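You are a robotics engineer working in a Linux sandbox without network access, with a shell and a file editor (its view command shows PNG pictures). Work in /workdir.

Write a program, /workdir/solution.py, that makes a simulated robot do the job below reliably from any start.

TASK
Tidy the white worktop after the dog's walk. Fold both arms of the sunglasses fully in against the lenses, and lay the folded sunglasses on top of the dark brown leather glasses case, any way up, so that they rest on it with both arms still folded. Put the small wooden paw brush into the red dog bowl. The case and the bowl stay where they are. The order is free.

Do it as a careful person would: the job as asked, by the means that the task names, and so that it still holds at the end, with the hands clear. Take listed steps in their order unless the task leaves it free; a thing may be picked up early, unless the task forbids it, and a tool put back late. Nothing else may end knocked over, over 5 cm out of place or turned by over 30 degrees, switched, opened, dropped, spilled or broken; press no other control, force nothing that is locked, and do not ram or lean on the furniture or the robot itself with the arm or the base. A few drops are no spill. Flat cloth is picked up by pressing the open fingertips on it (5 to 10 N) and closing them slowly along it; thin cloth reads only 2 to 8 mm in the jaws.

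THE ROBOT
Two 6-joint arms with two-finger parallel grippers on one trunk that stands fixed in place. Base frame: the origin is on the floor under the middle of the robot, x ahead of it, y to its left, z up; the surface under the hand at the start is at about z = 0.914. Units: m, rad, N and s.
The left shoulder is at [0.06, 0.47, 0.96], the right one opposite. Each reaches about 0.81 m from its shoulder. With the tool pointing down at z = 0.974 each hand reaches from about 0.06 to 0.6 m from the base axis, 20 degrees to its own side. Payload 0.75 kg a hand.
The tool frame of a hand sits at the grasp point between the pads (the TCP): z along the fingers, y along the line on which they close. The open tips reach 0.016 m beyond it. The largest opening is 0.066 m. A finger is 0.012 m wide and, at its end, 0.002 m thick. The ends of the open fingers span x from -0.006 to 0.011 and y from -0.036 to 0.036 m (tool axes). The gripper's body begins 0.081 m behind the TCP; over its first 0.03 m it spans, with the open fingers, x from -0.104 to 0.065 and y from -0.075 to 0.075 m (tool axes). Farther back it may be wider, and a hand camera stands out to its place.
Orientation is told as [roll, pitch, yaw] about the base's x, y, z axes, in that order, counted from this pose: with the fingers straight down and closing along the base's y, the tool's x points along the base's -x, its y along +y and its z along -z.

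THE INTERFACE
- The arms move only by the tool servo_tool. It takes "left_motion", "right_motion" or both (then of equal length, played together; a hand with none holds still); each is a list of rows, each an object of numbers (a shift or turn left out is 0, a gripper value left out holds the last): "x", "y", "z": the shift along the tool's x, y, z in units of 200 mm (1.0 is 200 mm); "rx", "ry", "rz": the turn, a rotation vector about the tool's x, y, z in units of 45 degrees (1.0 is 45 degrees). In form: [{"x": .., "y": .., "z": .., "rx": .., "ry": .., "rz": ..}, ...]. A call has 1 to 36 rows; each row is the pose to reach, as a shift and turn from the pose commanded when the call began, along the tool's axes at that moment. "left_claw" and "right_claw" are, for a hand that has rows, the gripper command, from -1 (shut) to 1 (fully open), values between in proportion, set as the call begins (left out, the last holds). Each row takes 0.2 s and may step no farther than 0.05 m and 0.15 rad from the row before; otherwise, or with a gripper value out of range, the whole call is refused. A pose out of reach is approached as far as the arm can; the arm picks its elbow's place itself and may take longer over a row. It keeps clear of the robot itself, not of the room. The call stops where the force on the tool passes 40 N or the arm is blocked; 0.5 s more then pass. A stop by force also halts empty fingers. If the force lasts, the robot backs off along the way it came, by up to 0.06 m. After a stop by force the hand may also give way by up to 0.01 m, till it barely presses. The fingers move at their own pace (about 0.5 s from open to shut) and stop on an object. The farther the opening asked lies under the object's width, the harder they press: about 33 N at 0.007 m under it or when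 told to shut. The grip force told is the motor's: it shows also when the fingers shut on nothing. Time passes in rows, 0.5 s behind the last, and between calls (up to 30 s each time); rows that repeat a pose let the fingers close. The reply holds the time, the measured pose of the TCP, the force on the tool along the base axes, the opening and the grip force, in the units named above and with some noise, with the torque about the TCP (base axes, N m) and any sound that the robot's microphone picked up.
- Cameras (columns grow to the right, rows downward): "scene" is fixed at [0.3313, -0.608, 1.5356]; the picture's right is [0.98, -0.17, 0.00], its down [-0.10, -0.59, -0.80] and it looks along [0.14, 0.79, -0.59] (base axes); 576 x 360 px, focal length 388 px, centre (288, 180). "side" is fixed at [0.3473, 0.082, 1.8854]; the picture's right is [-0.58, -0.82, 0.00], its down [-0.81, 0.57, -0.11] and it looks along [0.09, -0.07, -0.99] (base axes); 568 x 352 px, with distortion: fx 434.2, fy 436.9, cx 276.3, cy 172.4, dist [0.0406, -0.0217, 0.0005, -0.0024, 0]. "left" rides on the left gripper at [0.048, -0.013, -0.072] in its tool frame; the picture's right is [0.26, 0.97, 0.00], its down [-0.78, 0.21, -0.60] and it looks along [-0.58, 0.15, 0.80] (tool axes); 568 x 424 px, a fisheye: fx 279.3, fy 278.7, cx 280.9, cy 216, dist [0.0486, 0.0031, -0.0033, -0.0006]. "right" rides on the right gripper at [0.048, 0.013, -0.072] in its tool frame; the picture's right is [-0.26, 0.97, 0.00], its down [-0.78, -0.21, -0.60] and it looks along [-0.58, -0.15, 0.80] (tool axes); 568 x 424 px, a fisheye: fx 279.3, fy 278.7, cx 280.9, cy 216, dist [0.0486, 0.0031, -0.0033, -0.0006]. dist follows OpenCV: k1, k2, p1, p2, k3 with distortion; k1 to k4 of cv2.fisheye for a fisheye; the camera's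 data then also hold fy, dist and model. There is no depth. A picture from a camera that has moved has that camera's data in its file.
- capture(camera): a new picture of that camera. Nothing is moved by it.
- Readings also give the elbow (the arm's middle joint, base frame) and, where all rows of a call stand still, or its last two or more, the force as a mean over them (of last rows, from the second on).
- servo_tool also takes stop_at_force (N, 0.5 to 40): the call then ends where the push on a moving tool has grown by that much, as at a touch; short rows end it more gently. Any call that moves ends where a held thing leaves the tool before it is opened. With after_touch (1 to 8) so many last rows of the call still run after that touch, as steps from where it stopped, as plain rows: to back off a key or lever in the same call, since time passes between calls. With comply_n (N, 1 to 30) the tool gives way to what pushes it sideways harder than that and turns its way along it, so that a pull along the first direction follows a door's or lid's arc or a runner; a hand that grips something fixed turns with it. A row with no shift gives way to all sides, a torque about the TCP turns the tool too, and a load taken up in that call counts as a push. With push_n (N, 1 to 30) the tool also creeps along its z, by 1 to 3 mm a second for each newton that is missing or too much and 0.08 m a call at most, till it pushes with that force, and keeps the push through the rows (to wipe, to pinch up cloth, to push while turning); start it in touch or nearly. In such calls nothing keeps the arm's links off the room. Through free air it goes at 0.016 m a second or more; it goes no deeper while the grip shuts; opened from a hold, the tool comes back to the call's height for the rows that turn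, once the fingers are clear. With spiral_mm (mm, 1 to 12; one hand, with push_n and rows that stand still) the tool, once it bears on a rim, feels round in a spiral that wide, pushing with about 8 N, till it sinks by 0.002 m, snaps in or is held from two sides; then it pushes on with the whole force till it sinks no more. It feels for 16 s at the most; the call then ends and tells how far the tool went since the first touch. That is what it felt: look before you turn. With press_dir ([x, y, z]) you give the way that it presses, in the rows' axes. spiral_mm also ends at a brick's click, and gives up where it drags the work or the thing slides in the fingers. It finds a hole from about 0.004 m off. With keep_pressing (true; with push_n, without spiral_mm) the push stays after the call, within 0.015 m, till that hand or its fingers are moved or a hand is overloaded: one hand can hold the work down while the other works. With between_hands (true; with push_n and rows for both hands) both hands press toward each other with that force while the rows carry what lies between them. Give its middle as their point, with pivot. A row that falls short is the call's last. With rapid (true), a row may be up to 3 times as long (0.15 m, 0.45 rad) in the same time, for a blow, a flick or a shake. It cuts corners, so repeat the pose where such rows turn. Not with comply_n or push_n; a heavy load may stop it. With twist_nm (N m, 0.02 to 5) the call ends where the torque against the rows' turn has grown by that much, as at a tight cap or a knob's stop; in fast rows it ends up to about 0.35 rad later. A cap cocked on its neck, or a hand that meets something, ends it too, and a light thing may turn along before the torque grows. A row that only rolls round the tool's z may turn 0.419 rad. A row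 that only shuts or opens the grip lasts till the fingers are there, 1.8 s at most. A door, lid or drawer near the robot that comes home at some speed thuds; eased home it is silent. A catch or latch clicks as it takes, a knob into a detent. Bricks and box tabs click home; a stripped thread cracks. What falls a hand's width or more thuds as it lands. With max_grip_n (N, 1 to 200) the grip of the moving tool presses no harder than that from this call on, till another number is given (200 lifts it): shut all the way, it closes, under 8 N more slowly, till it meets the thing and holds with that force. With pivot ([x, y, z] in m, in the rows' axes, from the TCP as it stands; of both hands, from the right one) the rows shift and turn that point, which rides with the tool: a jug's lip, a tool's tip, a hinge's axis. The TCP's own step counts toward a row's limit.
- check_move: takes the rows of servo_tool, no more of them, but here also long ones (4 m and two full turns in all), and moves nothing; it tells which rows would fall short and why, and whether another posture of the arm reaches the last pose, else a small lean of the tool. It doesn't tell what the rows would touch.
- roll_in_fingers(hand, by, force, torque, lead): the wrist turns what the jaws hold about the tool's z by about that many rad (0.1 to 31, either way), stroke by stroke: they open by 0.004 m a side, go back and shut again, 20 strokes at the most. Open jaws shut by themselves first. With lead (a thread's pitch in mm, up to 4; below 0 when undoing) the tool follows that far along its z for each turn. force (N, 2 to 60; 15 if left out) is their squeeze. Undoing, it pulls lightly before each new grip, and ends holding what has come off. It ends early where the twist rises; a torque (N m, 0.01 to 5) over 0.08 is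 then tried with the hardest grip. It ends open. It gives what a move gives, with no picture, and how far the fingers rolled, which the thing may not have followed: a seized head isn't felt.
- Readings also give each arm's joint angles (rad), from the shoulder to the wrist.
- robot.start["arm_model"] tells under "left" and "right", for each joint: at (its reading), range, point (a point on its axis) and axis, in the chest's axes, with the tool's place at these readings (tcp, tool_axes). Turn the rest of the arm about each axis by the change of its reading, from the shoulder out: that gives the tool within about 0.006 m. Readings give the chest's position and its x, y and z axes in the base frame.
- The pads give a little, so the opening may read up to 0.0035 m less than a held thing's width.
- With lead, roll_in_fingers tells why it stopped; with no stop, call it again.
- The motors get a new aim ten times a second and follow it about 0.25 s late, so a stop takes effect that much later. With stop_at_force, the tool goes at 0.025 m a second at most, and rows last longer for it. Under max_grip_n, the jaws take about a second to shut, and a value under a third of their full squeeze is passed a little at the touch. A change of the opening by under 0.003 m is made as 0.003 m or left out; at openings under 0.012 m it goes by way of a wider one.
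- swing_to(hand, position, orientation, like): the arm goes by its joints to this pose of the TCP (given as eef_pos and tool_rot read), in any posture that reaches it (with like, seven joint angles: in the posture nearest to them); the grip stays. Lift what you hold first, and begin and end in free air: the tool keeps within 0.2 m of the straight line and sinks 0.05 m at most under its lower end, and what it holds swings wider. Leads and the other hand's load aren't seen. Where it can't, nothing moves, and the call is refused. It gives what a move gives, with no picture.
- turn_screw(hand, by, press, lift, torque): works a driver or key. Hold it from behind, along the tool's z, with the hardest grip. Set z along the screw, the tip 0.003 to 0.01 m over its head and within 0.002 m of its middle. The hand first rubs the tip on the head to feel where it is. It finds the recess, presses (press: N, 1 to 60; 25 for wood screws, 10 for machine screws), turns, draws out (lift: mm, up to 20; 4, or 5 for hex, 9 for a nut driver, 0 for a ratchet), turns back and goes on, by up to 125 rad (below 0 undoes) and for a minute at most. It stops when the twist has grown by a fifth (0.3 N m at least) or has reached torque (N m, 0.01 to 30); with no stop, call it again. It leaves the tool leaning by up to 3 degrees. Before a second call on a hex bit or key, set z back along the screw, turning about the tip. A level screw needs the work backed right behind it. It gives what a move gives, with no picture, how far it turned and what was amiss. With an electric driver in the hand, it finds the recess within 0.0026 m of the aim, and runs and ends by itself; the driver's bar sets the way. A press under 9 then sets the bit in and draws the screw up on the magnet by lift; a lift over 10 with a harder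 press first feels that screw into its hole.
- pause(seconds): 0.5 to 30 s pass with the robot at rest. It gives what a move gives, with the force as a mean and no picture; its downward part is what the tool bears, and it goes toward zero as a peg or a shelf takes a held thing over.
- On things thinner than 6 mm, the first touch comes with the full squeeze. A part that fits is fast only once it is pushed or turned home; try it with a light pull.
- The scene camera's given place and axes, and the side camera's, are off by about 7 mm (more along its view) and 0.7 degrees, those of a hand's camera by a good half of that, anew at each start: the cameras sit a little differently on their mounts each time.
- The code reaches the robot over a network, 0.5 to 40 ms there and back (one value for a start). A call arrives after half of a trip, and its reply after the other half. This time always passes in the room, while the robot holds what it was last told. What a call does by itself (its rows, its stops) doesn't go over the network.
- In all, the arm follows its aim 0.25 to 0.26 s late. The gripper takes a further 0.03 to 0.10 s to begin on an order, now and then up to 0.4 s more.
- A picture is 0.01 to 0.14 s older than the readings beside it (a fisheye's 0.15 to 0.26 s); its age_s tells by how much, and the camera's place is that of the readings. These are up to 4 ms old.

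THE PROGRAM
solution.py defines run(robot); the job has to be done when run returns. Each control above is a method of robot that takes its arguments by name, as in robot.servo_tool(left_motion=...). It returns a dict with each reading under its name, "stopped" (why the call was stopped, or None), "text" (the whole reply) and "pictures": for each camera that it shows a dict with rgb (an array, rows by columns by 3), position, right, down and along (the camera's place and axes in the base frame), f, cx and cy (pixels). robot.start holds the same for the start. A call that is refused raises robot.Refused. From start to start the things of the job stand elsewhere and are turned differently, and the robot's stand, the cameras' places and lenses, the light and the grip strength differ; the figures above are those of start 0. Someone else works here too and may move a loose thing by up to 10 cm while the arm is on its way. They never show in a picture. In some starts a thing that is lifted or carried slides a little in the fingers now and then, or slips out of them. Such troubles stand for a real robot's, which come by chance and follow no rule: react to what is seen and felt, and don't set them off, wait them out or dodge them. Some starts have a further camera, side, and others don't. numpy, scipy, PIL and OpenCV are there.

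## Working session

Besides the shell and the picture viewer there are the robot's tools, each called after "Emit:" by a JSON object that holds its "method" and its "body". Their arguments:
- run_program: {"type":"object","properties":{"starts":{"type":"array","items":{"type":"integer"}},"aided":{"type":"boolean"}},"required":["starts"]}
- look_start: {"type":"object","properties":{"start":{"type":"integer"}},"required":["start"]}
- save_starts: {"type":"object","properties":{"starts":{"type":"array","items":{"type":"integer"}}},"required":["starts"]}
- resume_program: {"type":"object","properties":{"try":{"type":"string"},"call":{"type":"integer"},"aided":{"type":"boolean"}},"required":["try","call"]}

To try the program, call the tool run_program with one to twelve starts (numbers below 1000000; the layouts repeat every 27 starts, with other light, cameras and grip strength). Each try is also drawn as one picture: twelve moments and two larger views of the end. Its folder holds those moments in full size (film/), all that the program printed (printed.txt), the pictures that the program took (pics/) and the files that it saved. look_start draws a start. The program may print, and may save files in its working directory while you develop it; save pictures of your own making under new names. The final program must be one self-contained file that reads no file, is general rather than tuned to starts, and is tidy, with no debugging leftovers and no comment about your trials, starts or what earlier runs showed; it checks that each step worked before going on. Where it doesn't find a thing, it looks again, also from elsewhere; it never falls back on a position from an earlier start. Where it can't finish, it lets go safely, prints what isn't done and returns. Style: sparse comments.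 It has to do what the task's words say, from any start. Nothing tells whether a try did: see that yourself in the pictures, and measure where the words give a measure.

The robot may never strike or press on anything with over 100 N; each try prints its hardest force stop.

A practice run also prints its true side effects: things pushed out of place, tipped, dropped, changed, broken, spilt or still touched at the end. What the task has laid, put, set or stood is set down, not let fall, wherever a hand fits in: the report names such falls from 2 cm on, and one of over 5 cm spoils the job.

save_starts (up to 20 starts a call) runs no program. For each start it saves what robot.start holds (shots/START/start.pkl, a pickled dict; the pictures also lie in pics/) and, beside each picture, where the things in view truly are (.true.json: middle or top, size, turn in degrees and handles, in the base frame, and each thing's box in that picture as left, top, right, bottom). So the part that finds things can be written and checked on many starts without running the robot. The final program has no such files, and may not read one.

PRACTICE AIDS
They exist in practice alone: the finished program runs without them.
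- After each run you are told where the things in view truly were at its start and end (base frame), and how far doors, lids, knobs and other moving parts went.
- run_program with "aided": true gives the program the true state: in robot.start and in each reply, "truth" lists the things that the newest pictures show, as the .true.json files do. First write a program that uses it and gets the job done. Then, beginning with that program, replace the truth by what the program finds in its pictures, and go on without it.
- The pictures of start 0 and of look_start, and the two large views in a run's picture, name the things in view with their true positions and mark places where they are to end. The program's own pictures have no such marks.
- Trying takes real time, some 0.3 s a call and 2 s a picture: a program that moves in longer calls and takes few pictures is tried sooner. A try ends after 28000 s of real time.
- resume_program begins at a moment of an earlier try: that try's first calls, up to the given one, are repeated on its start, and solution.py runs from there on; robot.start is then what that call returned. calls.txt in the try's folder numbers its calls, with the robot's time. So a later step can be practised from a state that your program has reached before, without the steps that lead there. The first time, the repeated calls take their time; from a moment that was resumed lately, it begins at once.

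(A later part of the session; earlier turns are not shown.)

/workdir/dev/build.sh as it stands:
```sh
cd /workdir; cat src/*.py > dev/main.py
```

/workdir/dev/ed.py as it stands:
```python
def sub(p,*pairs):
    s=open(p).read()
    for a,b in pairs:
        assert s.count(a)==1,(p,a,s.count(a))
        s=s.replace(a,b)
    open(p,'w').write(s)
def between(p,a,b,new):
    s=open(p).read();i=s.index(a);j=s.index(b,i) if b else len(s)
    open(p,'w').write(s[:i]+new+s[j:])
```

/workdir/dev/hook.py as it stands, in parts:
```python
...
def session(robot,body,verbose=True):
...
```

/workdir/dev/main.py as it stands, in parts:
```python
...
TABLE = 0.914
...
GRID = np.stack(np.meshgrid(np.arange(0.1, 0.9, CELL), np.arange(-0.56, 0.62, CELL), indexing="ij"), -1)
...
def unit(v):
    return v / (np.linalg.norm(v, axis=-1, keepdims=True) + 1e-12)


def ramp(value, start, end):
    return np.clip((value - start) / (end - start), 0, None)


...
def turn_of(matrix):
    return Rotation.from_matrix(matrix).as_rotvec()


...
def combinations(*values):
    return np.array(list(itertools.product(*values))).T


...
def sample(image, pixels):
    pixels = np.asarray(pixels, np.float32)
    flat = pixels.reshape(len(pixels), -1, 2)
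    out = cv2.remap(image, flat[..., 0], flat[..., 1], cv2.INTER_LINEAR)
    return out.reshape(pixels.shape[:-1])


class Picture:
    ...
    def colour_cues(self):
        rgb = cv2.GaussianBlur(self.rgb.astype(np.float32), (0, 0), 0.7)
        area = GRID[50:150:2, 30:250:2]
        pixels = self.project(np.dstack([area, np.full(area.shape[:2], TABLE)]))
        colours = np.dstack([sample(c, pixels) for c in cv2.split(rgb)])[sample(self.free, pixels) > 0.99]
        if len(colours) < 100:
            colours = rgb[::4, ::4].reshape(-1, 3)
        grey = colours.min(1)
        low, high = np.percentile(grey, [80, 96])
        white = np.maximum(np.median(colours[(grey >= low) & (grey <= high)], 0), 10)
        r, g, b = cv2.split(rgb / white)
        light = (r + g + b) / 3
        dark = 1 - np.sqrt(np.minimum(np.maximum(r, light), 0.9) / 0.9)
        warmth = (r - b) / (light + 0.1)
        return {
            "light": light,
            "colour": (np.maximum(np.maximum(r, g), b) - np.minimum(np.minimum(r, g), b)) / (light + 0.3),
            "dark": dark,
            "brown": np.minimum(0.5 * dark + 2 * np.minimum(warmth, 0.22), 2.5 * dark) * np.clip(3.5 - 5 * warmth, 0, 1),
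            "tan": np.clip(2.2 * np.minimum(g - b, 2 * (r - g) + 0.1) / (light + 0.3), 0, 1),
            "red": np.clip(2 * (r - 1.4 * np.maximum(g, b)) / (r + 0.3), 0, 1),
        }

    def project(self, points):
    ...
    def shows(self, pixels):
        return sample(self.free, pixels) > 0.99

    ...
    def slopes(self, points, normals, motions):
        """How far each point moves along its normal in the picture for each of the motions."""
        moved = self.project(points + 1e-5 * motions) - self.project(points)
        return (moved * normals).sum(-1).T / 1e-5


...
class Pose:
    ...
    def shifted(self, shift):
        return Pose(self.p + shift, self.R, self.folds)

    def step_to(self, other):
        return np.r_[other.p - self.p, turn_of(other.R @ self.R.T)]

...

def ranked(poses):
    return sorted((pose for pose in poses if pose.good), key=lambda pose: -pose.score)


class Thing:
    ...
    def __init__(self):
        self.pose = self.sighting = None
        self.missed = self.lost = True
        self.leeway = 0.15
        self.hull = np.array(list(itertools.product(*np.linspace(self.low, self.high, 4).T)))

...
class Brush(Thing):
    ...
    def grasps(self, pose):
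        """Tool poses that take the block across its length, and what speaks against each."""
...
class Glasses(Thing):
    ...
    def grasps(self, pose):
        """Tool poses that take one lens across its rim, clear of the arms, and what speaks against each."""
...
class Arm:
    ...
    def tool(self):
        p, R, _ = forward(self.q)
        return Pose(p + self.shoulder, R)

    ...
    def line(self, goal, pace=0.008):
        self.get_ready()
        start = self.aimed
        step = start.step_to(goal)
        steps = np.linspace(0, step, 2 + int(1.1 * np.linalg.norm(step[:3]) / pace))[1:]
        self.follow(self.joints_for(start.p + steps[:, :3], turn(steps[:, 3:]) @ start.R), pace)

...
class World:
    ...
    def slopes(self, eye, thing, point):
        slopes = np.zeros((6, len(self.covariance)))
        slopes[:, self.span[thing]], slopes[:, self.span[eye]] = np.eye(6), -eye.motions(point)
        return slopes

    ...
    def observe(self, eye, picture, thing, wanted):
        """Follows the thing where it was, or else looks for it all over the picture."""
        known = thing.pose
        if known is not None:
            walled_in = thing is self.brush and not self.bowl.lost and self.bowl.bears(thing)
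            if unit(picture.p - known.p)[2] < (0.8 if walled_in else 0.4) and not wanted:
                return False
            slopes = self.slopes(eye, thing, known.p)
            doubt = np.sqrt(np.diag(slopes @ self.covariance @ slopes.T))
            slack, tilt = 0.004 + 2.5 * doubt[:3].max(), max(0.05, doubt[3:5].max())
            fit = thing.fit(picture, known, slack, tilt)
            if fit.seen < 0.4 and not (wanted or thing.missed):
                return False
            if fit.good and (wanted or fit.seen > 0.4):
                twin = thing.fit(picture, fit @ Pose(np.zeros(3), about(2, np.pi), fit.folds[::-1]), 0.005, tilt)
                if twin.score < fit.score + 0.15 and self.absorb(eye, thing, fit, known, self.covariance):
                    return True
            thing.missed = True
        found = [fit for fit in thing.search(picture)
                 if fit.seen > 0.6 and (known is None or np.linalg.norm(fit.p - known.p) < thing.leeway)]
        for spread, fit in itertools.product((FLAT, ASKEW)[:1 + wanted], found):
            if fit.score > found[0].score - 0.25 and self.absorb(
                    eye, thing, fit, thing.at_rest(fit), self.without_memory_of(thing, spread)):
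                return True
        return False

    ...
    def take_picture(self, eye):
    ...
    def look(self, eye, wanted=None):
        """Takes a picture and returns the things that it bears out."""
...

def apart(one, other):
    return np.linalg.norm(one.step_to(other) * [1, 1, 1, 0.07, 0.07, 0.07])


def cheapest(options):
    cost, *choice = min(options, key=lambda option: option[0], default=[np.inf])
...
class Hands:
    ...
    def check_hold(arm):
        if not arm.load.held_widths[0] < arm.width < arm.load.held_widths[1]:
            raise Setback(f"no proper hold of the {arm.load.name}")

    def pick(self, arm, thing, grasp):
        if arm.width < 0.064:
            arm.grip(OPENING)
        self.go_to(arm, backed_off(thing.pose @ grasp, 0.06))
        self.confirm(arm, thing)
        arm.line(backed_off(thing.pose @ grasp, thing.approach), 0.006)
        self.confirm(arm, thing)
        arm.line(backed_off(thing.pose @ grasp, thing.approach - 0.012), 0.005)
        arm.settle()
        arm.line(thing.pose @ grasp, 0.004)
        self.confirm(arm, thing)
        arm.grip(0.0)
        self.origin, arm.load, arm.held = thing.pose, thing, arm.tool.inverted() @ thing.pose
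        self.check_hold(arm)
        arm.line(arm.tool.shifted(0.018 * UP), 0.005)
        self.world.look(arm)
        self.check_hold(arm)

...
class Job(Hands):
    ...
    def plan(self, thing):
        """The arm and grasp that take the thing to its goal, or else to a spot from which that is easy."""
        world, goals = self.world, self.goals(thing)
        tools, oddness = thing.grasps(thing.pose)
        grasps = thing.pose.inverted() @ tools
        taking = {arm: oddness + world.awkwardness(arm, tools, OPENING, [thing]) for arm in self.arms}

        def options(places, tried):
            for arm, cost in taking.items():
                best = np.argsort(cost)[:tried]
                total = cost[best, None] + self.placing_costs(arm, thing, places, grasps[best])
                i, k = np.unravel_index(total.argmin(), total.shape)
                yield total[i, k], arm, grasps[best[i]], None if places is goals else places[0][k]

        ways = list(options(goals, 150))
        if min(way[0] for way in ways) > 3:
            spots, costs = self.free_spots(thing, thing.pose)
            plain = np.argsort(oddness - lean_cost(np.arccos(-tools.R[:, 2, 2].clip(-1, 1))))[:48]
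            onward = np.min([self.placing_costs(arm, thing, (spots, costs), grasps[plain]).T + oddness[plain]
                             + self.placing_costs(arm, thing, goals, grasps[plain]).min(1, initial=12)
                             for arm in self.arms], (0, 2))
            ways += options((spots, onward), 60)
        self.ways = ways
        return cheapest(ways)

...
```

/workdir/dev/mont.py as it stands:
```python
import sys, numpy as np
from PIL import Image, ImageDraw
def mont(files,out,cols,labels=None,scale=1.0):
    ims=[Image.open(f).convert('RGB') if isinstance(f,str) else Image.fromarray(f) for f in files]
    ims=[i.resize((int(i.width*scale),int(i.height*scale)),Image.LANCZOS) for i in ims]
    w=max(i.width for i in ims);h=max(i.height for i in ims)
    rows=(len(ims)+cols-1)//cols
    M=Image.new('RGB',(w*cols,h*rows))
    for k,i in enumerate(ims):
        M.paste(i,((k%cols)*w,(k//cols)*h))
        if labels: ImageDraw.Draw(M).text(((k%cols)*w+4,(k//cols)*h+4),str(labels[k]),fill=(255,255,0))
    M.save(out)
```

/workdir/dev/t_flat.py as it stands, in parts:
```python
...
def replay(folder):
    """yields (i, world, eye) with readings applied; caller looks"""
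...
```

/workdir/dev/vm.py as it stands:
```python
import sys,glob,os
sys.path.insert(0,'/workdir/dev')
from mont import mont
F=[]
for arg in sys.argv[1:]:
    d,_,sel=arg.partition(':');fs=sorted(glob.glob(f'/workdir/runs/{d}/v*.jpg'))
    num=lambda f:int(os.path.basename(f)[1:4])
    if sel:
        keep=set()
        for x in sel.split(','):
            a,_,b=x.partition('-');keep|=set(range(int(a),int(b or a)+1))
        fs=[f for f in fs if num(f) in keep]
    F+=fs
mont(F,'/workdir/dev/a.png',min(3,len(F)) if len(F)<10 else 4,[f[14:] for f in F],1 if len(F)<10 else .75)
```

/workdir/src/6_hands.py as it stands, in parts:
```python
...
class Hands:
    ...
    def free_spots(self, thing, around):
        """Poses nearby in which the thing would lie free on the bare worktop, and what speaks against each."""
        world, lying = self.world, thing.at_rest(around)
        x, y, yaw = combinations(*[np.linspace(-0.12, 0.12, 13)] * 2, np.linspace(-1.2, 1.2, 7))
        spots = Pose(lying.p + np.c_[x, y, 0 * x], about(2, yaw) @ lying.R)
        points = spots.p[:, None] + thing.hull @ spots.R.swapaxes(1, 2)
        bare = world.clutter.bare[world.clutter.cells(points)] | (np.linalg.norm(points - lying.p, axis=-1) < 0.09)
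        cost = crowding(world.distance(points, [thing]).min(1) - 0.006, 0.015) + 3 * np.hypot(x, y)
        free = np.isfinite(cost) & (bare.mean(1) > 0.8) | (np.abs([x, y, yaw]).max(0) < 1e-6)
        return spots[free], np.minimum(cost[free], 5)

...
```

View /workdir/dev/a.png

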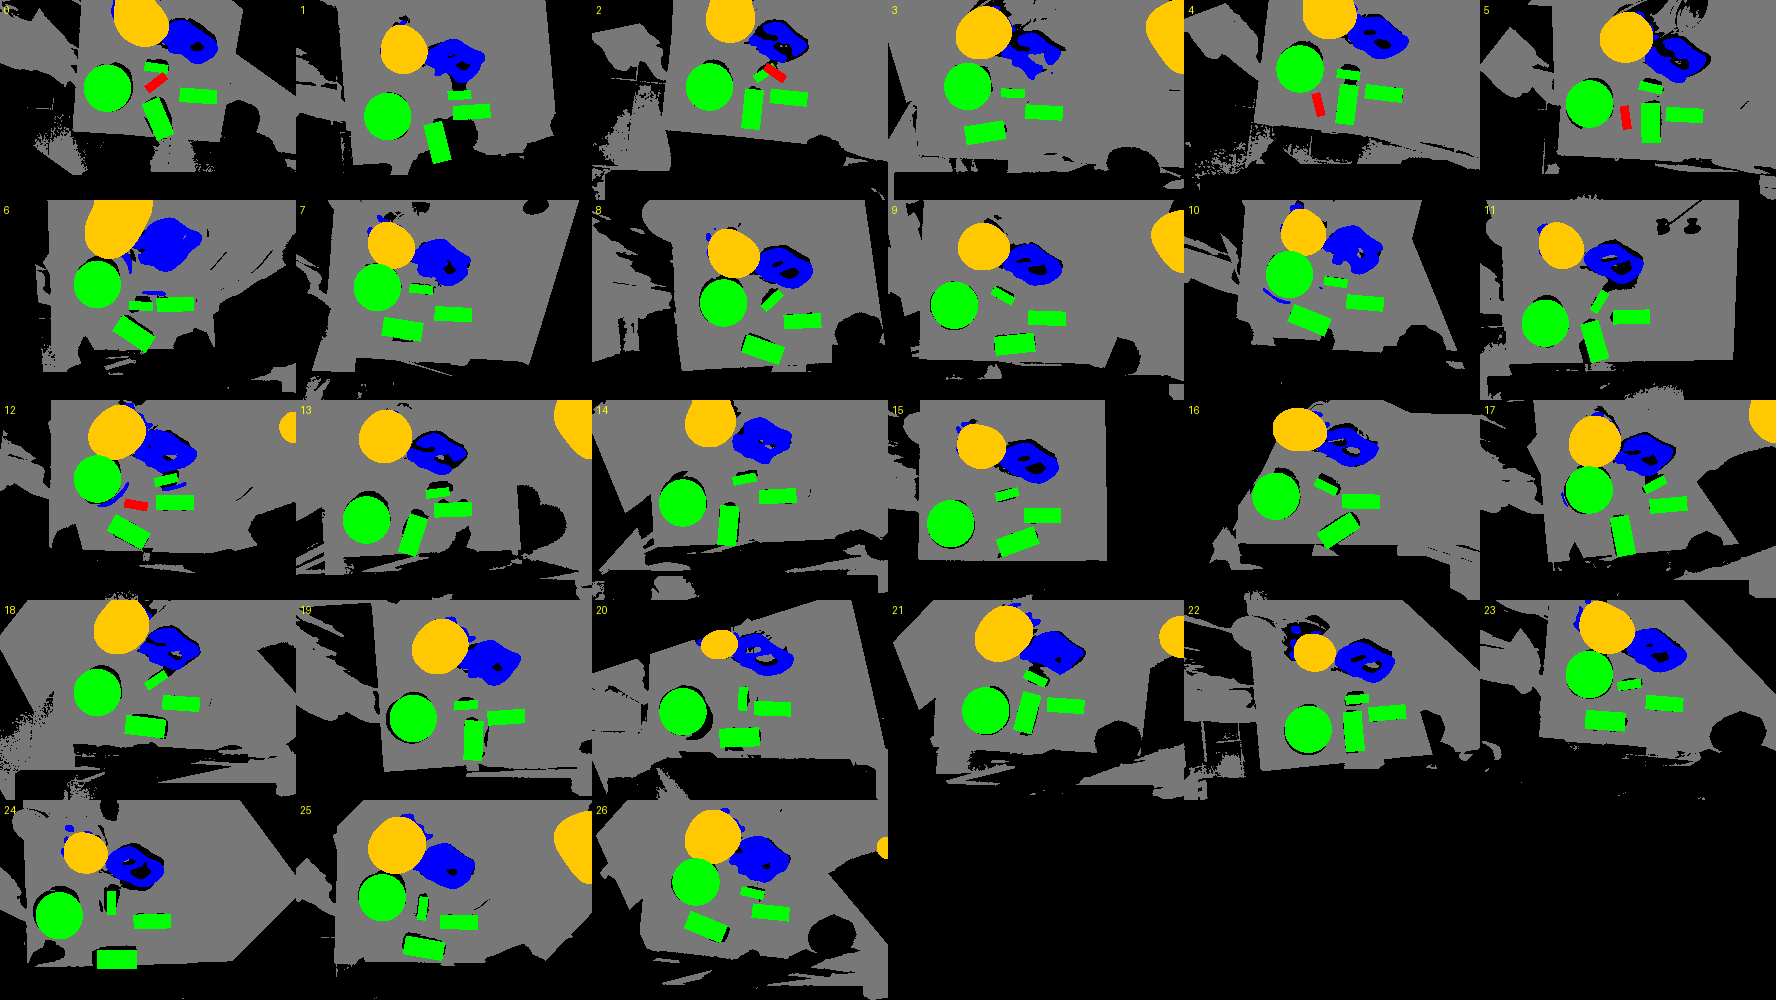

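```bash
cd /workdir && python - <<'E'
import sys;sys.path.insert(0,'dev')
from ed import *
sub('src/6_hands.py',
("combinations(*[np.linspace(-0.12, 0.12, 13)] * 2, np.linspace(-1.2, 1.2, 7))","combinations(np.linspace(-0.2, 0.06, 14), np.linspace(-0.2, 0.2, 21), np.linspace(-1.2, 1.2, 7))"))
E
sh dev/build.sh; python dev/t_plan.py | awk 'NF>15'; cat > solution.py <<'E'
import sys
sys.path.insert(0,'/workdir/dev')
from hook import *
def run(robot): session(robot,M.run)
E
cp solution.py dev/wrap.py
```

```text
(no output)
```

Emit:
{"method": "run_program", "body": {"starts": [0,2,4,5,21,66], "aided": true}}

```text
start 0: the program ran to its end; ended at 232 s after 121 calls; force stops 0; side effects: none; picture: runs/016_start0/film.png
truly, at the start (base frame, m): left sunglasses arm middle [0.522, -0.101, 0.997], turned to 0.0 degrees (shut 0.0, open 87.0); right sunglasses arm middle [0.512, -0.241, 0.997], turned to 0.0 degrees (shut 0.0, open 87.0); pair of sunglasses middle [0.514, -0.171, 0.917], turned -94.0 degrees; leather glasses case middle [0.422, -0.01, 0.93], turned -157.0 degrees; paw brush middle [0.627, -0.003, 0.931], turned 82.0 degrees; dog food bowl middle [0.545, 0.192, 0.941], turned -112.0 degrees
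truly, at the end (base frame, m): left sunglasses arm middle [0.431, -0.007, 0.958], turned to 87.0 degrees (shut 0.0, open 87.0); right sunglasses arm middle [0.431, -0.007, 0.965], turned to 81.8 degrees (shut 0.0, open 87.0); pair of sunglasses middle [0.431, -0.006, 0.95], turned -157.0 degrees; leather glasses case middle [0.422, -0.01, 0.93], turned -157.0 degrees; paw brush middle [0.544, 0.188, 0.941], turned 0.0 degrees; dog food bowl middle [0.545, 0.192, 0.941], turned -112.0 degrees; crate bolt middle [0.354, -0.289, 0.641], slid to 0.0 (shut 0.0, open 0.043); right drawer middle [0.571, -0.577, 0.741], slid to 0.0 (shut 0.0, open 0.42)
truly, parts that move: left sunglasses arm turns from 0 (shut) to 87 (open) degrees: 0 at the start, 0 to 87 on the way, 87 at the end; right sunglasses arm turns from 0 (shut) to 87 (open) degrees: 0 at the start, 0 to 81.8 on the way, 81.8 at the end; crate bolt slides from 0 (shut) to 43 (open) mm: 0 at the start, 0 to 0 on the way, 0 at the end; right drawer slides from 0 (shut) to 420 (open) mm: 0 at the start, 0 to 0 on the way, 0 at the end; left drawer slides from 0 (shut) to 420 (open) mm: 0 at the start, 0 to 0 on the way, 0 at the end; jar clasp turns from 0 (shut) to 75 (open) degrees: 0 at the start, 0 to 0 on the way, 0 at the end
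Setback: lost sight of the paw brush
calls 121 sim 232.1 real 232

start 2: the program ran to its end; ended at 218 s after 110 calls; force stops 0; side effects: none; picture: runs/016_start2/film.png
truly, at the start (base frame, m): left sunglasses arm middle [0.517, -0.095, 0.997], turned to 0.0 degrees (shut 0.0, open 87.0); right sunglasses arm middle [0.502, -0.236, 0.997], turned to 0.0 degrees (shut 0.0, open 87.0); pair of sunglasses middle [0.507, -0.165, 0.917], turned -96.0 degrees; leather glasses case middle [0.461, -0.02, 0.93], turned -6.0 degrees; paw brush middle [0.606, -0.07, 0.931], turned -56.0 degrees; dog food bowl middle [0.55, 0.152, 0.941], turned 161.0 degrees
truly, at the end (base frame, m): left sunglasses arm middle [0.455, -0.02, 0.958], turned to 87.0 degrees (shut 0.0, open 87.0); right sunglasses arm middle [0.454, -0.02, 0.965], turned to 81.8 degrees (shut 0.0, open 87.0); pair of sunglasses middle [0.455, -0.019, 0.95], turned 174.0 degrees; leather glasses case middle [0.461, -0.02, 0.93], turned -6.0 degrees; paw brush middle [0.55, 0.15, 0.941], turned -74.0 degrees; dog food bowl middle [0.55, 0.152, 0.941], turned 161.0 degrees; right drawer middle [0.552, -0.573, 0.741], slid to 0.0 (shut 0.0, open 0.42); crate bolt middle [0.343, -0.279, 0.641], slid to 0.0 (shut 0.0, open 0.043)
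truly, parts that move: left sunglasses arm turns from 0 (shut) to 87 (open) degrees: 0 at the start, 0 to 87 on the way, 87 at the end; right sunglasses arm turns from 0 (shut) to 87 (open) degrees: 0 at the start, 0 to 81.9 on the way, 81.8 at the end; right drawer slides from 0 (shut) to 420 (open) mm: 0 at the start, 0 to 0 on the way, 0 at the end; crate bolt slides from 0 (shut) to 43 (open) mm: 0 at the start, 0 to 0 on the way, 0 at the end; left drawer slides from 0 (shut) to 420 (open) mm: 0 at the start, 0 to 0 on the way, 0 at the end; jar clasp turns from 0 (shut) to 75 (open) degrees: 0 at the start, 0 to 0 on the way, 0 at the end; treat jar lid turns from 0 (shut) to 150 (open) degrees: -0 at the start, -0 to -0 on the way, -0 at the end

calls 110 sim 218.2 real 216

start 4: the program ran to its end; ended at 221 s after 122 calls; force stops 0; side effects: none; picture: runs/016_start4/film.png
truly, at the start (base frame, m): left sunglasses arm middle [0.535, -0.107, 0.997], turned to 0.0 degrees (shut 0.0, open 87.0); right sunglasses arm middle [0.518, -0.247, 0.997], turned to 0.0 degrees (shut 0.0, open 87.0); pair of sunglasses middle [0.524, -0.177, 0.917], turned -97.0 degrees; leather glasses case middle [0.48, -0.03, 0.93], turned -7.0 degrees; paw brush middle [0.599, -0.036, 0.931], turned -97.0 degrees; dog food bowl middle [0.622, 0.158, 0.941], turned 80.0 degrees
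truly, at the end (base frame, m): left sunglasses arm middle [0.476, -0.031, 0.958], turned to 87.0 degrees (shut 0.0, open 87.0); right sunglasses arm middle [0.476, -0.031, 0.965], turned to 81.8 degrees (shut 0.0, open 87.0); pair of sunglasses middle [0.476, -0.03, 0.95], turned 173.0 degrees; leather glasses case middle [0.48, -0.03, 0.93], turned -7.0 degrees; paw brush middle [0.599, -0.036, 0.931], turned -97.0 degrees; dog food bowl middle [0.622, 0.158, 0.941], turned 80.0 degrees; right drawer middle [0.563, -0.585, 0.741], slid to 0.0 (shut 0.0, open 0.42); crate bolt middle [0.358, -0.288, 0.641], slid to 0.0 (shut 0.0, open 0.043)
truly, parts that move: left sunglasses arm turns from 0 (shut) to 87 (open) degrees: 0 at the start, 0 to 87 on the way, 87 at the end; right sunglasses arm turns from 0 (shut) to 87 (open) degrees: 0 at the start, 0 to 82 on the way, 81.8 at the end; right drawer slides from 0 (shut) to 420 (open) mm: 0 at the start, 0 to 0 on the way, 0 at the end; crate bolt slides from 0 (shut) to 43 (open) mm: 0 at the start, 0 to 0 on the way, 0 at the end; left drawer slides from 0 (shut) to 420 (open) mm: 0 at the start, 0 to 0 on the way, 0 at the end; jar clasp turns from 0 (shut) to 75 (open) degrees: 0 at the start, 0 to 0 on the way, 0 at the end
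Setback: lost sight of the paw brush
Setback: lost sight of the paw brush
Setback: lost sight of the paw brush
Setback: lost sight of the paw brush
Setback: lost sight of the paw brush
Not done: putting the brush into the bowl
calls 122 sim 220.7 real 226

start 5: the program ran to its end; ended at 211 s after 109 calls; force stops 0; side effects: none; picture: runs/016_start5/film.png
truly, at the start (base frame, m): left sunglasses arm middle [0.445, -0.126, 0.997], turned to 0.0 degrees (shut 0.0, open 87.0); right sunglasses arm middle [0.437, -0.267, 0.997], turned to 0.0 degrees (shut 0.0, open 87.0); pair of sunglasses middle [0.438, -0.196, 0.917], turned -93.0 degrees; leather glasses case middle [0.406, -0.061, 0.93], turned -179.0 degrees; paw brush middle [0.547, -0.061, 0.931], turned -103.0 degrees; dog food bowl middle [0.482, 0.184, 0.941], turned 84.0 degrees; lead loop clamp middle [0.655, -0.197, 0.931], turned 60.0 degrees; dotted dog lead middle [0.652, -0.15, 0.93], its own corners [[0.618, -0.071, 0.915], [0.653, -0.196, 0.915], [0.652, -0.196, 0.945], [0.618, -0.07, 0.945]], 19% lying open
truly, at the end (base frame, m): left sunglasses arm middle [0.414, -0.062, 0.958], turned to 87.0 degrees (shut 0.0, open 87.0); right sunglasses arm middle [0.413, -0.062, 0.965], turned to 81.8 degrees (shut 0.0, open 87.0); pair of sunglasses middle [0.414, -0.061, 0.95], turned -178.0 degrees; leather glasses case middle [0.406, -0.061, 0.93], turned -179.0 degrees; paw brush middle [0.482, 0.185, 0.941], turned -180.0 degrees; dog food bowl middle [0.482, 0.184, 0.941], turned 84.0 degrees; right drawer middle [0.502, -0.602, 0.741], slid to 0.0 (shut 0.0, open 0.42); crate bolt middle [0.28, -0.318, 0.641], slid to 0.0 (shut 0.0, open 0.043)
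truly, parts that move: left sunglasses arm turns from 0 (shut) to 87 (open) degrees: 0 at the start, 0 to 87 on the way, 87 at the end; right sunglasses arm turns from 0 (shut) to 87 (open) degrees: 0 at the start, 0 to 82 on the way, 81.8 at the end; right drawer slides from 0 (shut) to 420 (open) mm: 0 at the start, 0 to 0 on the way, 0 at the end; crate bolt slides from 0 (shut) to 43 (open) mm: 0 at the start, 0 to 0 on the way, 0 at the end; left drawer slides from 0 (shut) to 420 (open) mm: 0 at the start, 0 to 0 on the way, 0 at the end; jar clasp turns from 0 (shut) to 75 (open) degrees: 0 at the start, 0 to 0 on the way, 0 at the end

calls 109 sim 210.5 real 217

start 21: the program ran to its end; ended at 317 s after 160 calls; force stops 0; side effects: none; picture: runs/016_start21/film.png
truly, at the start (base frame, m): left sunglasses arm middle [0.482, -0.019, 0.997], turned to 0.0 degrees (shut 0.0, open 87.0); right sunglasses arm middle [0.474, -0.16, 0.997], turned to 0.0 degrees (shut 0.0, open 87.0); pair of sunglasses middle [0.475, -0.089, 0.917], turned -94.0 degrees; leather glasses case middle [0.447, 0.065, 0.93], turned -15.0 degrees; paw brush middle [0.583, 0.032, 0.931], turned 65.0 degrees; dog food bowl middle [0.455, 0.231, 0.941], turned -1.0 degrees
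truly, at the end (base frame, m): left sunglasses arm middle [0.475, -0.09, 0.925], turned to 87.0 degrees (shut 0.0, open 87.0); right sunglasses arm middle [0.475, -0.091, 0.932], turned to 81.8 degrees (shut 0.0, open 87.0); pair of sunglasses middle [0.474, -0.09, 0.917], turned -94.0 degrees; leather glasses case middle [0.447, 0.065, 0.93], turned -15.0 degrees; paw brush middle [0.455, 0.231, 0.941], turned 120.0 degrees; dog food bowl middle [0.455, 0.231, 0.941], turned -1.0 degrees; right drawer middle [0.537, -0.495, 0.741], slid to 0.0 (shut 0.0, open 0.42)
truly, parts that move: left sunglasses arm turns from 0 (shut) to 87 (open) degrees: 0 at the start, 0 to 87 on the way, 87 at the end; right sunglasses arm turns from 0 (shut) to 87 (open) degrees: 0 at the start, 0 to 81.9 on the way, 81.8 at the end; right drawer slides from 0 (shut) to 420 (open) mm: 0 at the start, 0 to 0 on the way, 0 at the end; left drawer slides from 0 (shut) to 420 (open) mm: 0 at the start, 0 to 0 on the way, 0 at the end; jar clasp turns from 0 (shut) to 75 (open) degrees: 0 at the start, 0 to 0 on the way, 0 at the end; crate bolt slides from 0 (shut) to 43 (open) mm: 0 at the start, 0 to 0 on the way, 0 at the end
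Setback: lost sight of the sunglasses
Setback: lost sight of the sunglasses
Setback: lost sight of the sunglasses
Setback: lost sight of the sunglasses
Setback: lost sight of the sunglasses
Not done: laying the sunglasses on the case
calls 160 sim 317.4 real 311

start 66: the program ran to its end; ended at 183 s after 88 calls; force stops 0; side effects: none; picture: runs/016_start66/film.png
truly, at the start (base frame, m): left sunglasses arm middle [0.492, -0.007, 0.997], turned to 0.0 degrees (shut 0.0, open 87.0); right sunglasses arm middle [0.491, -0.148, 0.997], turned to 0.0 degrees (shut 0.0, open 87.0); pair of sunglasses middle [0.489, -0.078, 0.917], turned -90.0 degrees; leather glasses case middle [0.37, 0.107, 0.93], turned -119.0 degrees; paw brush middle [0.578, -0.042, 0.931], turned -77.0 degrees; dog food bowl middle [0.582, 0.232, 0.941], turned -90.0 degrees
truly, at the end (base frame, m): left sunglasses arm middle [0.377, 0.116, 0.958], turned to 87.0 degrees (shut 0.0, open 87.0); right sunglasses arm middle [0.376, 0.116, 0.965], turned to 81.8 degrees (shut 0.0, open 87.0); pair of sunglasses middle [0.376, 0.117, 0.95], turned -118.0 degrees; leather glasses case middle [0.371, 0.108, 0.93], turned -119.0 degrees; paw brush middle [0.581, 0.224, 0.941], turned -37.0 degrees; dog food bowl middle [0.582, 0.232, 0.941], turned -90.0 degrees; right drawer middle [0.573, -0.479, 0.741], slid to 0.0 (shut 0.0, open 0.42)
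truly, parts that move: left sunglasses arm turns from 0 (shut) to 87 (open) degrees: 0 at the start, 0 to 87 on the way, 87 at the end; right sunglasses arm turns from 0 (shut) to 87 (open) degrees: 0 at the start, 0 to 81.8 on the way, 81.8 at the end; right drawer slides from 0 (shut) to 420 (open) mm: 0 at the start, 0 to 0 on the way, 0 at the end; left drawer slides from 0 (shut) to 420 (open) mm: 0 at the start, 0 to 0 on the way, 0 at the end; jar clasp turns from 0 (shut) to 75 (open) degrees: 0 at the start, 0 to 0 on the way, 0 at the end; crate bolt slides from 0 (shut) to 43 (open) mm: 0 at the start, 0 to 0 on the way, 0 at the end

calls 88 sim 182.8 real 180
```

```bash
cd /workdir && for s in 0 4 21; do echo == $s; grep -B1 '^Setback' runs/016_start$s/full.txt | grep look | cut -c1-200; done; grep -B14 -m1 '^Setback' runs/016_start4/full.txt | cut -c1-200;  grep -B14 -m1 '^Setback' runs/016_start21/full.txt | cut -c1-200; cat dev/t_flat.py | head -40
```

```text
== 0
  35 look right |  | missed ['paw brush']
== 4
  36 look right |  | missed ['paw brush']
  52 look right |  | missed ['paw brush']
  66 look right |  | missed ['paw brush']
  78 look right |  | missed ['glasses case', 'paw brush']
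  91 look right |  | missed ['glasses case', 'paw brush']
== 21
  94 look right |  | missed ['sunglasses']
  110 look right |  | missed ['sunglasses']
  126 look right |  | missed ['sunglasses']
  140 look right |  | missed ['sunglasses']
  158 look right |  | missed ['sunglasses']
27 TRANSFER paw brush dog bowl
  plan [inf inf 6.5 inf] right grasp [-17.  -0.  32.] [[0.49, 0.82, 0.28], [0.69, -0.18, -0.7]] [0.46  0.127 0.914]
  28 follow right [553. -64. 998.] lag [-0.7  1.1  1.1] t 68.0
  29 look right | paw b [600 -33 914] y83 t0 | missed []
  plan [inf inf 6.5 inf] right grasp [-17.  -0.  32.] [[0.49, 0.82, 0.28], [0.69, -0.18, -0.7]] [0.46  0.127 0.914]
29 PICK right paw brush 
  30 follow right [584. -90. 989.] lag [ 0.2 -0.   1. ] t 72.3
  31 look right | paw b [601 -33 914] y83 t0 | missed []
  32 follow right [590. -75. 972.] lag [ 0.3 -0.4  0.5] t 74.3
  33 look right | paw b [601 -33 914] y83 t0 | missed []
  34 follow right [593. -67. 964.] lag [-0.1 -0.3  0.9] t 75.9
  34 settle [-0.1 -0.3  0.9] [-24.6, -16.4, -2.9]
  35 follow right [599. -51. 946.] lag [-0.5 -1.4 -0.3] t 78.2
  36 look right |  | missed ['paw brush']
Setback: lost sight of the paw brush
  80 follow right [ 423.   26. 1003.] lag [1.4 1.4 1.6] t 165.4
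  81 look right | bowl | sungl [474 -90 914] y-3 t0 f[87. 82.] [1. 0.] | case | missed []
  82 follow right [ 440. -114. 1007.] lag [-1.4 -1.5  1.3] t 169.1
  83 look right | sungl [474 -90 914] y-3 t0 f[87. 82.] [0.94 0.98] | case | missed []
  plan [1.3 2.4] right grasp [  3. -43.  19.] [[-0.84, -0.55, -0.0], [-0.31, 0.47, -0.83]] None
83 PICK right sunglasses 
  84 follow right [ 493. -163.  983.] lag [1.6 0.3 1.2] t 174.6
  85 look right | sungl [474 -91 914] y-3 t0 f[87. 83.] [0.64 0.99] | missed []
  86 follow right [ 480. -145.  952.] lag [-0.9  0.7 -1.9] t 177.0
  87 look right | sungl [474 -91 914] y-3 t0 f[87. 83.] [0. 0.] | missed []
  88 follow right [ 477. -140.  942.] lag [-0.4 -0.1 -1.8] t 178.6
  92 settle [-0.7 -0.9 -1.3] [3.7, 0.7, 4.8]
  93 follow right [ 474. -136.  933.] lag [ 0.3 -2.1 -0.2] t 184.2
  94 look right |  | missed ['sunglasses']
Setback: lost sight of the sunglasses
import sys,pickle
sys.path.insert(0,'/workdir/dev')
from main import *
from mont import mont
def replay(folder):
    """yields (i, world, eye) with readings applied; caller looks"""
    L=pickle.load(open(f'/workdir/runs/{folder}/log.pkl','rb'))
    class R:
        start=L[0][2]
        def capture(s,camera): return s.cur
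    r=R();w=World(r);w.T={}
    for i,(n,k,rep) in enumerate(L):
        for t in rep.get('truth',[]) or []: w.T[t['name']]=t
        if n=='capture':
            r.cur=rep;yield i,w,[e for e in w.arms+w.cameras if e.name in rep['pictures']][0]
        elif 'left_eef_pos' in rep:
            for a in w.arms: a.take(rep)
if __name__=='__main__':
  I=[];N=[]
  for i,w,e in replay('013_start6'):
    if i>72: break
    w.look(e)
    if i in(8,34,70,72):
        g=w.glasses.sighting;u,v=np.mgrid[-.04:.04:.0002,-.085:.085:.0002]
        px=w.picture.project(w.glasses.pose.outer(np.dstack([u,v,u*0+.0055])))
        im=np.dstack([sample(c,px) for c in cv2.split(w.picture.rgb)]);im=(im*1.6).clip(0,255).astype(np.uint8)
        im[::50]=im[::50]//2+[0,100,0];im[:,25::50]=im[:,25::50]//2+[0,100,0];I.append(im);N.append(f'{i} eye {w.glasses.pose.inner(w.picture.p).round(3)}')
  mont(I,'dev/a.png',2,N)
```

```bash
cd /workdir && python dev/vm.py 016_start0:32-35 016_start4:33-36,52 016_start21:87,94,110
```

```text
(no output)
```

View /workdir/dev/a.png

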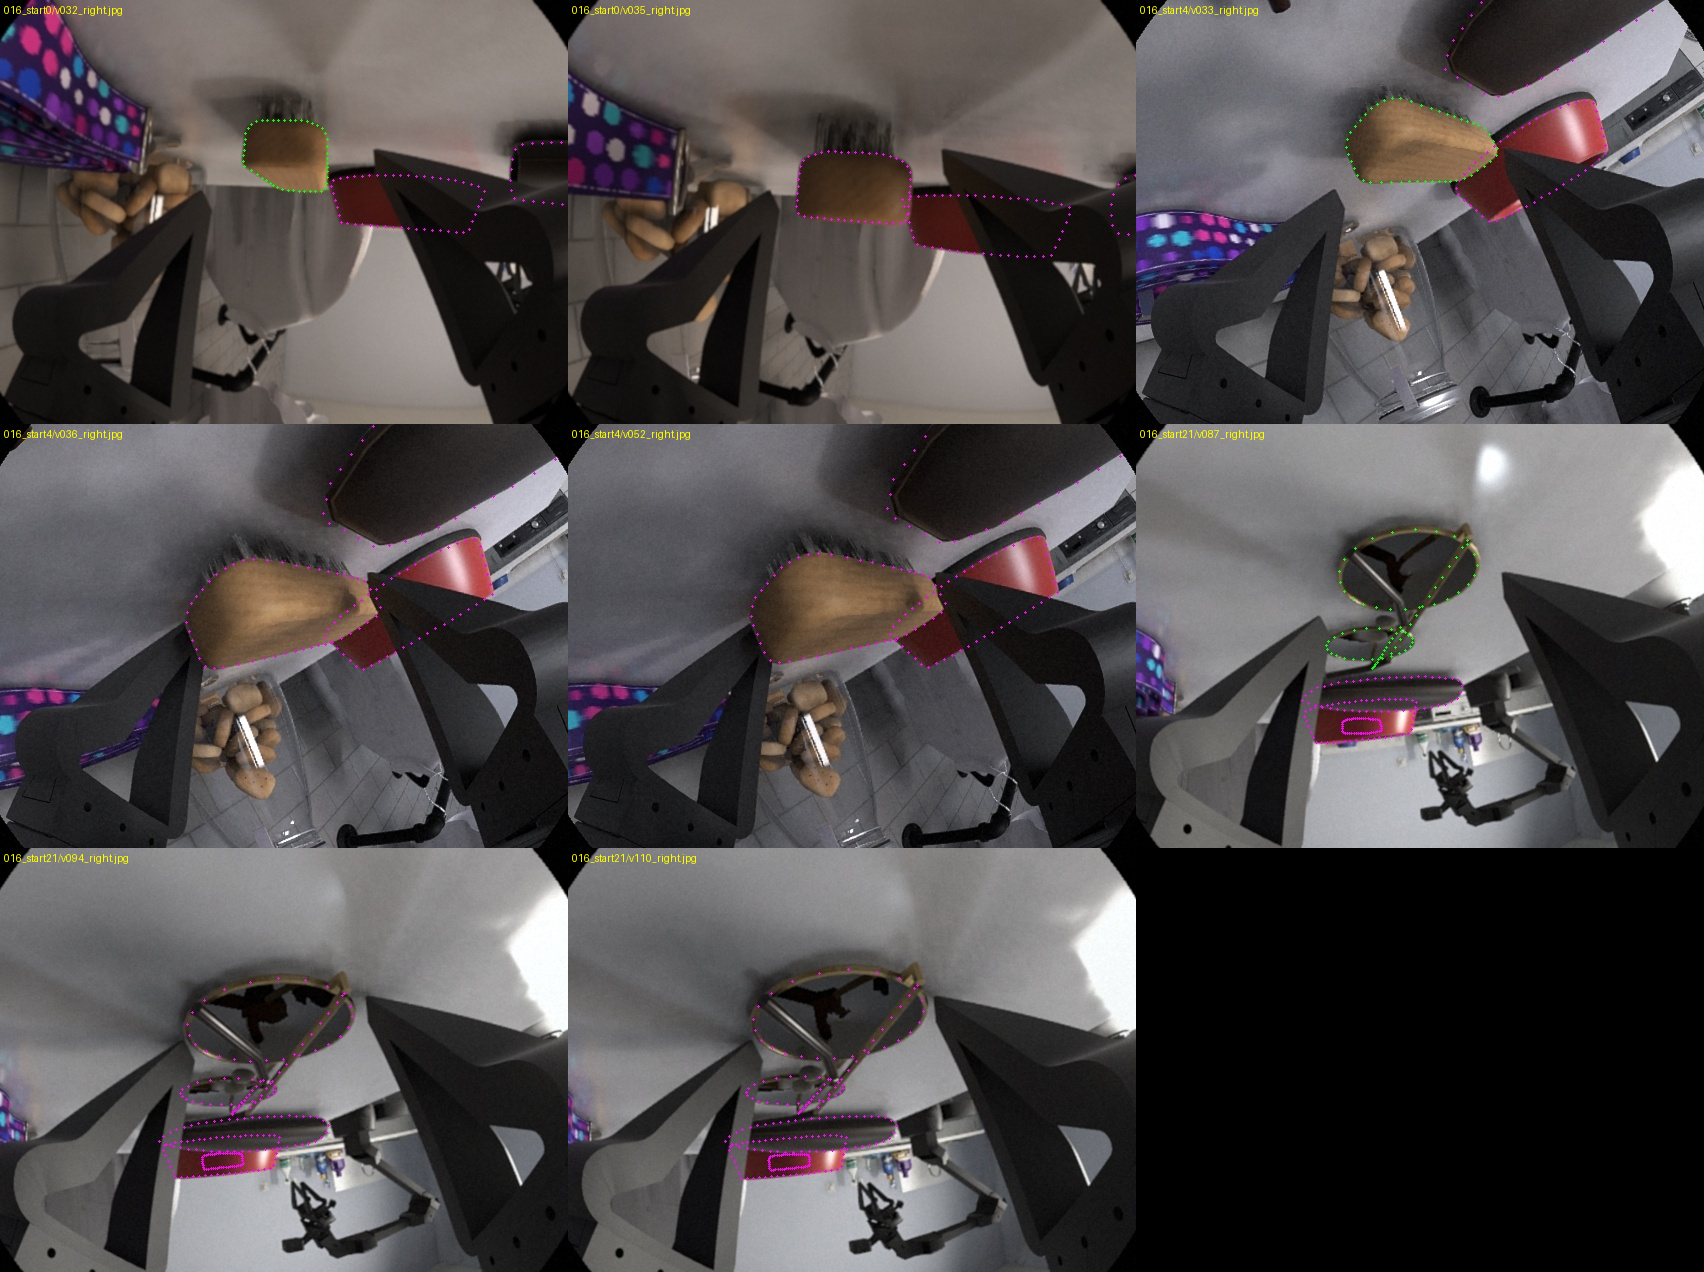

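```bash
cd /workdir && cat > dev/t_why.py <<'E'
"""RUN:thing:calls - replays the whole program on the log (as far as its calls agree) and tells why a look failed"""
import sys,pickle
sys.path.insert(0,'/workdir/dev')
from t_flat import *
for arg in sys.argv[1:]:
  f,name,sel=arg.split(':');sel=[int(x) for x in sel.split(',')]
  for i,w,e in replay(f):
    if i>max(sel): break
    t=getattr(w,name)
    if i in sel:
        pic=w.take_picture(e);known=t.pose
        sl=w.slopes(e,t,known.p);doubt=np.sqrt(np.diag(sl@w.covariance@sl.T))
        fit=t.fit(pic,known,0.004+2.5*doubt[:3].max(),max(.05,doubt[3:5].max()))
        s=known.step_to(fit);chi=s@np.linalg.inv(sl@w.covariance@sl.T+fit.noise)@s if fit.noise is not None else -1
        print(f,i,f'seen {fit.seen:.2f} sup {fit.support:.2f} con {fit.contrast:.2f} chi {chi:.0f} el {unit(pic.p-known.p)[2]:.2f}',(s*1e3).round(1),(doubt*1e3).round(1),fit.arms_seen)
    w.look(e,t)
E
python dev/t_why.py 016_start0:brush:30,32,35 016_start4:brush:31,33,36,52 016_start21:glasses:85,87,94,110
```

```text
016_start0 30 seen 1.00 sup 0.98 con 1.00 chi 0 el 0.37 [ 0.8  1.5 -0.7 -1.8 -1.9  5.1] [ 1.5  1.5  1.4  8.2 10.5 10.4] [0. 0.]
016_start0 32 seen 1.00 sup 0.98 con 1.00 chi 1 el 0.34 [ 0.5  1.9 -0.1 10.3 -4.1  5.6] [1.1 1.4 1.  7.4 9.8 7. ] [0. 0.]
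016_start0 35 seen 1.00 sup 0.98 con 0.21 chi 2 el 0.26 [  1.2   1.6  -0.7 -20.2   0.4 -25. ] [1.  1.3 0.9 7.1 9.2 5.9] [0. 0.]
016_start4 31 seen 1.00 sup 1.00 con 1.00 chi 0 el 0.55 [ 0.2  0.4 -0.5  7.9  3.8  5.6] [1.5 1.2 1.3 7.9 9.9 9.5] [0. 0.]
016_start4 33 seen 1.00 sup 1.00 con 1.00 chi 0 el 0.52 [-0.3  0.1 -0.1  3.3 10.  -1.6] [1.1 1.1 1.  7.3 9.4 7.1] [0. 0.]
016_start4 36 seen 0.77 sup 0.81 con 0.05 chi 3 el 0.45 [  2.4   2.5  -0.8  15.5 -20.1  -0.7] [1.1 1.1 1.  7.  9.1 6.2] [0. 0.]
016_start4 52 seen 0.79 sup 1.00 con 0.16 chi 3 el 0.46 [ 0.8  1.4 -0.6 15.  21.2 -1.6] [1.  1.  0.9 6.  8.3 5.2] [0. 0.]
016_start21 85 seen 1.00 sup 0.75 con 0.94 chi 1 el 0.54 [ -0.1   0.2  -0.3   0.2 -14.1  -3.7] [1.1 1.  1.3 5.9 6.  4.6] [0.63811017 0.9933338 ]
016_start21 87 seen 0.91 sup 0.78 con 0.97 chi 1 el 0.45 [-0.8 -0.3  0.3  3.2 -9.1  4.9] [0.9 1.  0.9 5.7 6.  4.4] [0. 0.]
016_start21 94 seen 0.91 sup 0.62 con 0.98 chi 1 el 0.36 [  0.4  -0.6   0.3  -2.5 -12.7   2.9] [0.9 1.1 0.9 5.7 6.1 4.4] [0. 0.]
016_start21 110 seen 0.87 sup 0.59 con 0.99 chi 1 el 0.37 [ 0.  -0.5  0.1 -5.1 -8.9  3.7] [0.9 1.  0.8 5.3 5.6 4. ] [0. 0.]
```

```bash
cd /workdir && cat dev/t_search.py | head -30; cp dev/main.py /tmp/main_old.py; python - <<'E'
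import sys;sys.path.insert(0,'dev')
from ed import *
sub('src/2_picture.py',
("""        area = GRID[50:150:2, 30:250:2]
        pixels = self.project(np.dstack([area, np.full(area.shape[:2], TABLE)]))
        colours = np.dstack([sample(c, pixels) for c in cv2.split(rgb)])[sample(self.free, pixels) > 0.99]
""","""        spread = np.tan(np.linspace(-0.9, 0.9, 120))
        rays = np.dstack(np.meshgrid(spread, spread, 1.0)) @ self.R.T
        ground = self.p + rays * (TABLE - self.p[2]) / np.minimum(rays[..., 2:], -1e-6)
        pixels = self.project(self.p + rays)
        on_worktop = self.shows(pixels) & (abs(ground[..., 0] - 0.5) < 0.2) & (abs(ground[..., 1]) < 0.44)
        colours = np.dstack([sample(c, pixels) for c in cv2.split(rgb)])[on_worktop]
"""))
sub('src/5_world.py',
("""            if fit.good and (wanted or fit.seen > 0.4):
""","""            if fit.good and (wanted or fit.seen > 0.4) or wanted and fit.support > 0.5 and apart(fit, known) < 0.004:
"""))
sub('src/6_hands.py',
("""def apart(one, other):
    return np.linalg.norm(one.step_to(other) * [1, 1, 1, 0.07, 0.07, 0.07])


""",""),
("""    def pick(self, arm, thing, grasp):
""","""    def pick(self, arm, thing, grasp):
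        thing.failed_grasps.append(grasp)
"""),
("""        self.check_hold(arm)
        arm.line(arm.tool.shifted(0.018""","""        self.check_hold(arm)
        thing.failed_grasps.clear()
        arm.line(arm.tool.shifted(0.018"""))
sub('src/3_things.py',
("""def ranked(poses):""","""def apart(one, other):
    return np.linalg.norm(one.step_to(other) * [1, 1, 1, 0.07, 0.07, 0.07])


def ranked(poses):"""),
("""        self.leeway = 0.15
""","""        self.leeway, self.failed_grasps = 0.15, []
"""))
sub('src/7_job.py',
("""        taking = {arm: oddness + world""","""        doubt = sum(ramp(np.linalg.norm(turn_of(grasps.R @ failed.R.T), axis=1), 0.5, 0) for failed in thing.failed_grasps)
        taking = {arm: oddness + doubt + world"""))
E
sh dev/build.sh; python dev/t_why.py 016_start0:brush:30,32,35 016_start4:brush:31,33,36,52 016_start21:glasses:85,87,94,110
```

```text
import sys,time;sys.path.insert(0,'dev')
from main import *
from data import *
N={Glasses:'pair of sunglasses',Case:'leather glasses case',Brush:'paw brush',Bowl:'dog food bowl'}
t0=time.time();cnt={}
for s in range(int(sys.argv[1]),int(sys.argv[2])):
    d,T=start(s)
    for c in('scene','side'):
        pic=Picture(d['pictures'][c])
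        for K in N:
            F=K().search(pic);t=T[N[K]];key=(c,K.__name__);cnt.setdefault(key,[0,0,0])
            if not F: cnt[key][1]+=1;continue
            f=F[0];e=np.linalg.norm(f.p[:2]-t['centre'][:2]);dy=(np.degrees(f.yaw)-t['yaw']-(90 if K is Glasses else 0)+180)%360-180
            if e>0.05 or (K is Glasses and abs(dy)>10): cnt[key][2]+=1;print(s,c,K.__name__,f.p.round(2),round(dy),np.round([f.seen,f.support,f.contrast,f.wires],2),np.degrees(f.folds).round())
            else: cnt[key][0]+=1
print(cnt,time.time()-t0)
016_start0 30 seen 1.00 sup 1.00 con 1.00 chi 1 el 0.38 [ 0.8  1.9 -0.8 -0.5 -1.3  6.7] [ 1.5  1.4  1.4  8.  10.4  9.9] [0. 0.]
016_start0 32 seen 1.00 sup 0.98 con 1.00 chi 1 el 0.34 [ 0.6  2.  -0.1 12.  -3.7  7.5] [1.1 1.4 1.  7.3 9.7 6.8] [0. 0.]
016_start0 35 seen 1.00 sup 1.00 con 1.00 chi 1 el 0.26 [  1.5  -0.9  -0.5 -18.4  -0.  -52.8] [1.  1.3 0.9 7.  9.1 5.9] [0. 0.]
016_start4 31 seen 1.00 sup 1.00 con 1.00 chi 0 el 0.55 [ 0.1  0.4 -0.5  8.3  3.9  5.9] [1.5 1.2 1.3 7.9 9.9 9.5] [0. 0.]
016_start4 33 seen 1.00 sup 0.98 con 1.00 chi 0 el 0.52 [-0.3  0.1 -0.1  3.7 10.7 -1.9] [1.1 1.1 1.  7.3 9.4 7.1] [0. 0.]
016_start4 36 seen 0.77 sup 0.97 con 0.95 chi 0 el 0.45 [-0.5  0.1 -0.1  0.7  8.1 -0.6] [1.1 1.1 1.  7.  9.1 6.3] [0. 0.]
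016_start4 52 seen 0.77 sup 1.00 con 0.95 chi 0 el 0.46 [-0.5 -0.2  0.1 -2.   6.2 -6.4] [1.  1.  0.9 5.7 8.  5. ] [0. 0.]
016_start21 85 seen 1.00 sup 0.75 con 0.94 chi 1 el 0.54 [ -0.2   0.1  -0.3   0.3 -14.   -3.7] [1.1 1.  1.3 5.9 5.9 4.6] [0.63802033 0.99345928]
016_start21 87 seen 0.91 sup 0.78 con 0.97 chi 1 el 0.45 [-0.8 -0.3  0.2  3.2 -9.1  4.7] [0.9 1.  0.9 5.7 6.  4.4] [0. 0.]
016_start21 94 seen 0.91 sup 0.62 con 0.98 chi 1 el 0.36 [  0.4  -0.6   0.3  -2.2 -12.4   3. ] [0.9 1.1 0.9 5.7 6.1 4.4] [0. 0.]
016_start21 110 seen 0.87 sup 0.59 con 0.99 chi 1 el 0.37 [ 0.  -0.6  0.1 -5.1 -7.8  3.5] [0.9 1.  0.8 5.1 5.4 3.9] [0. 0.]
```

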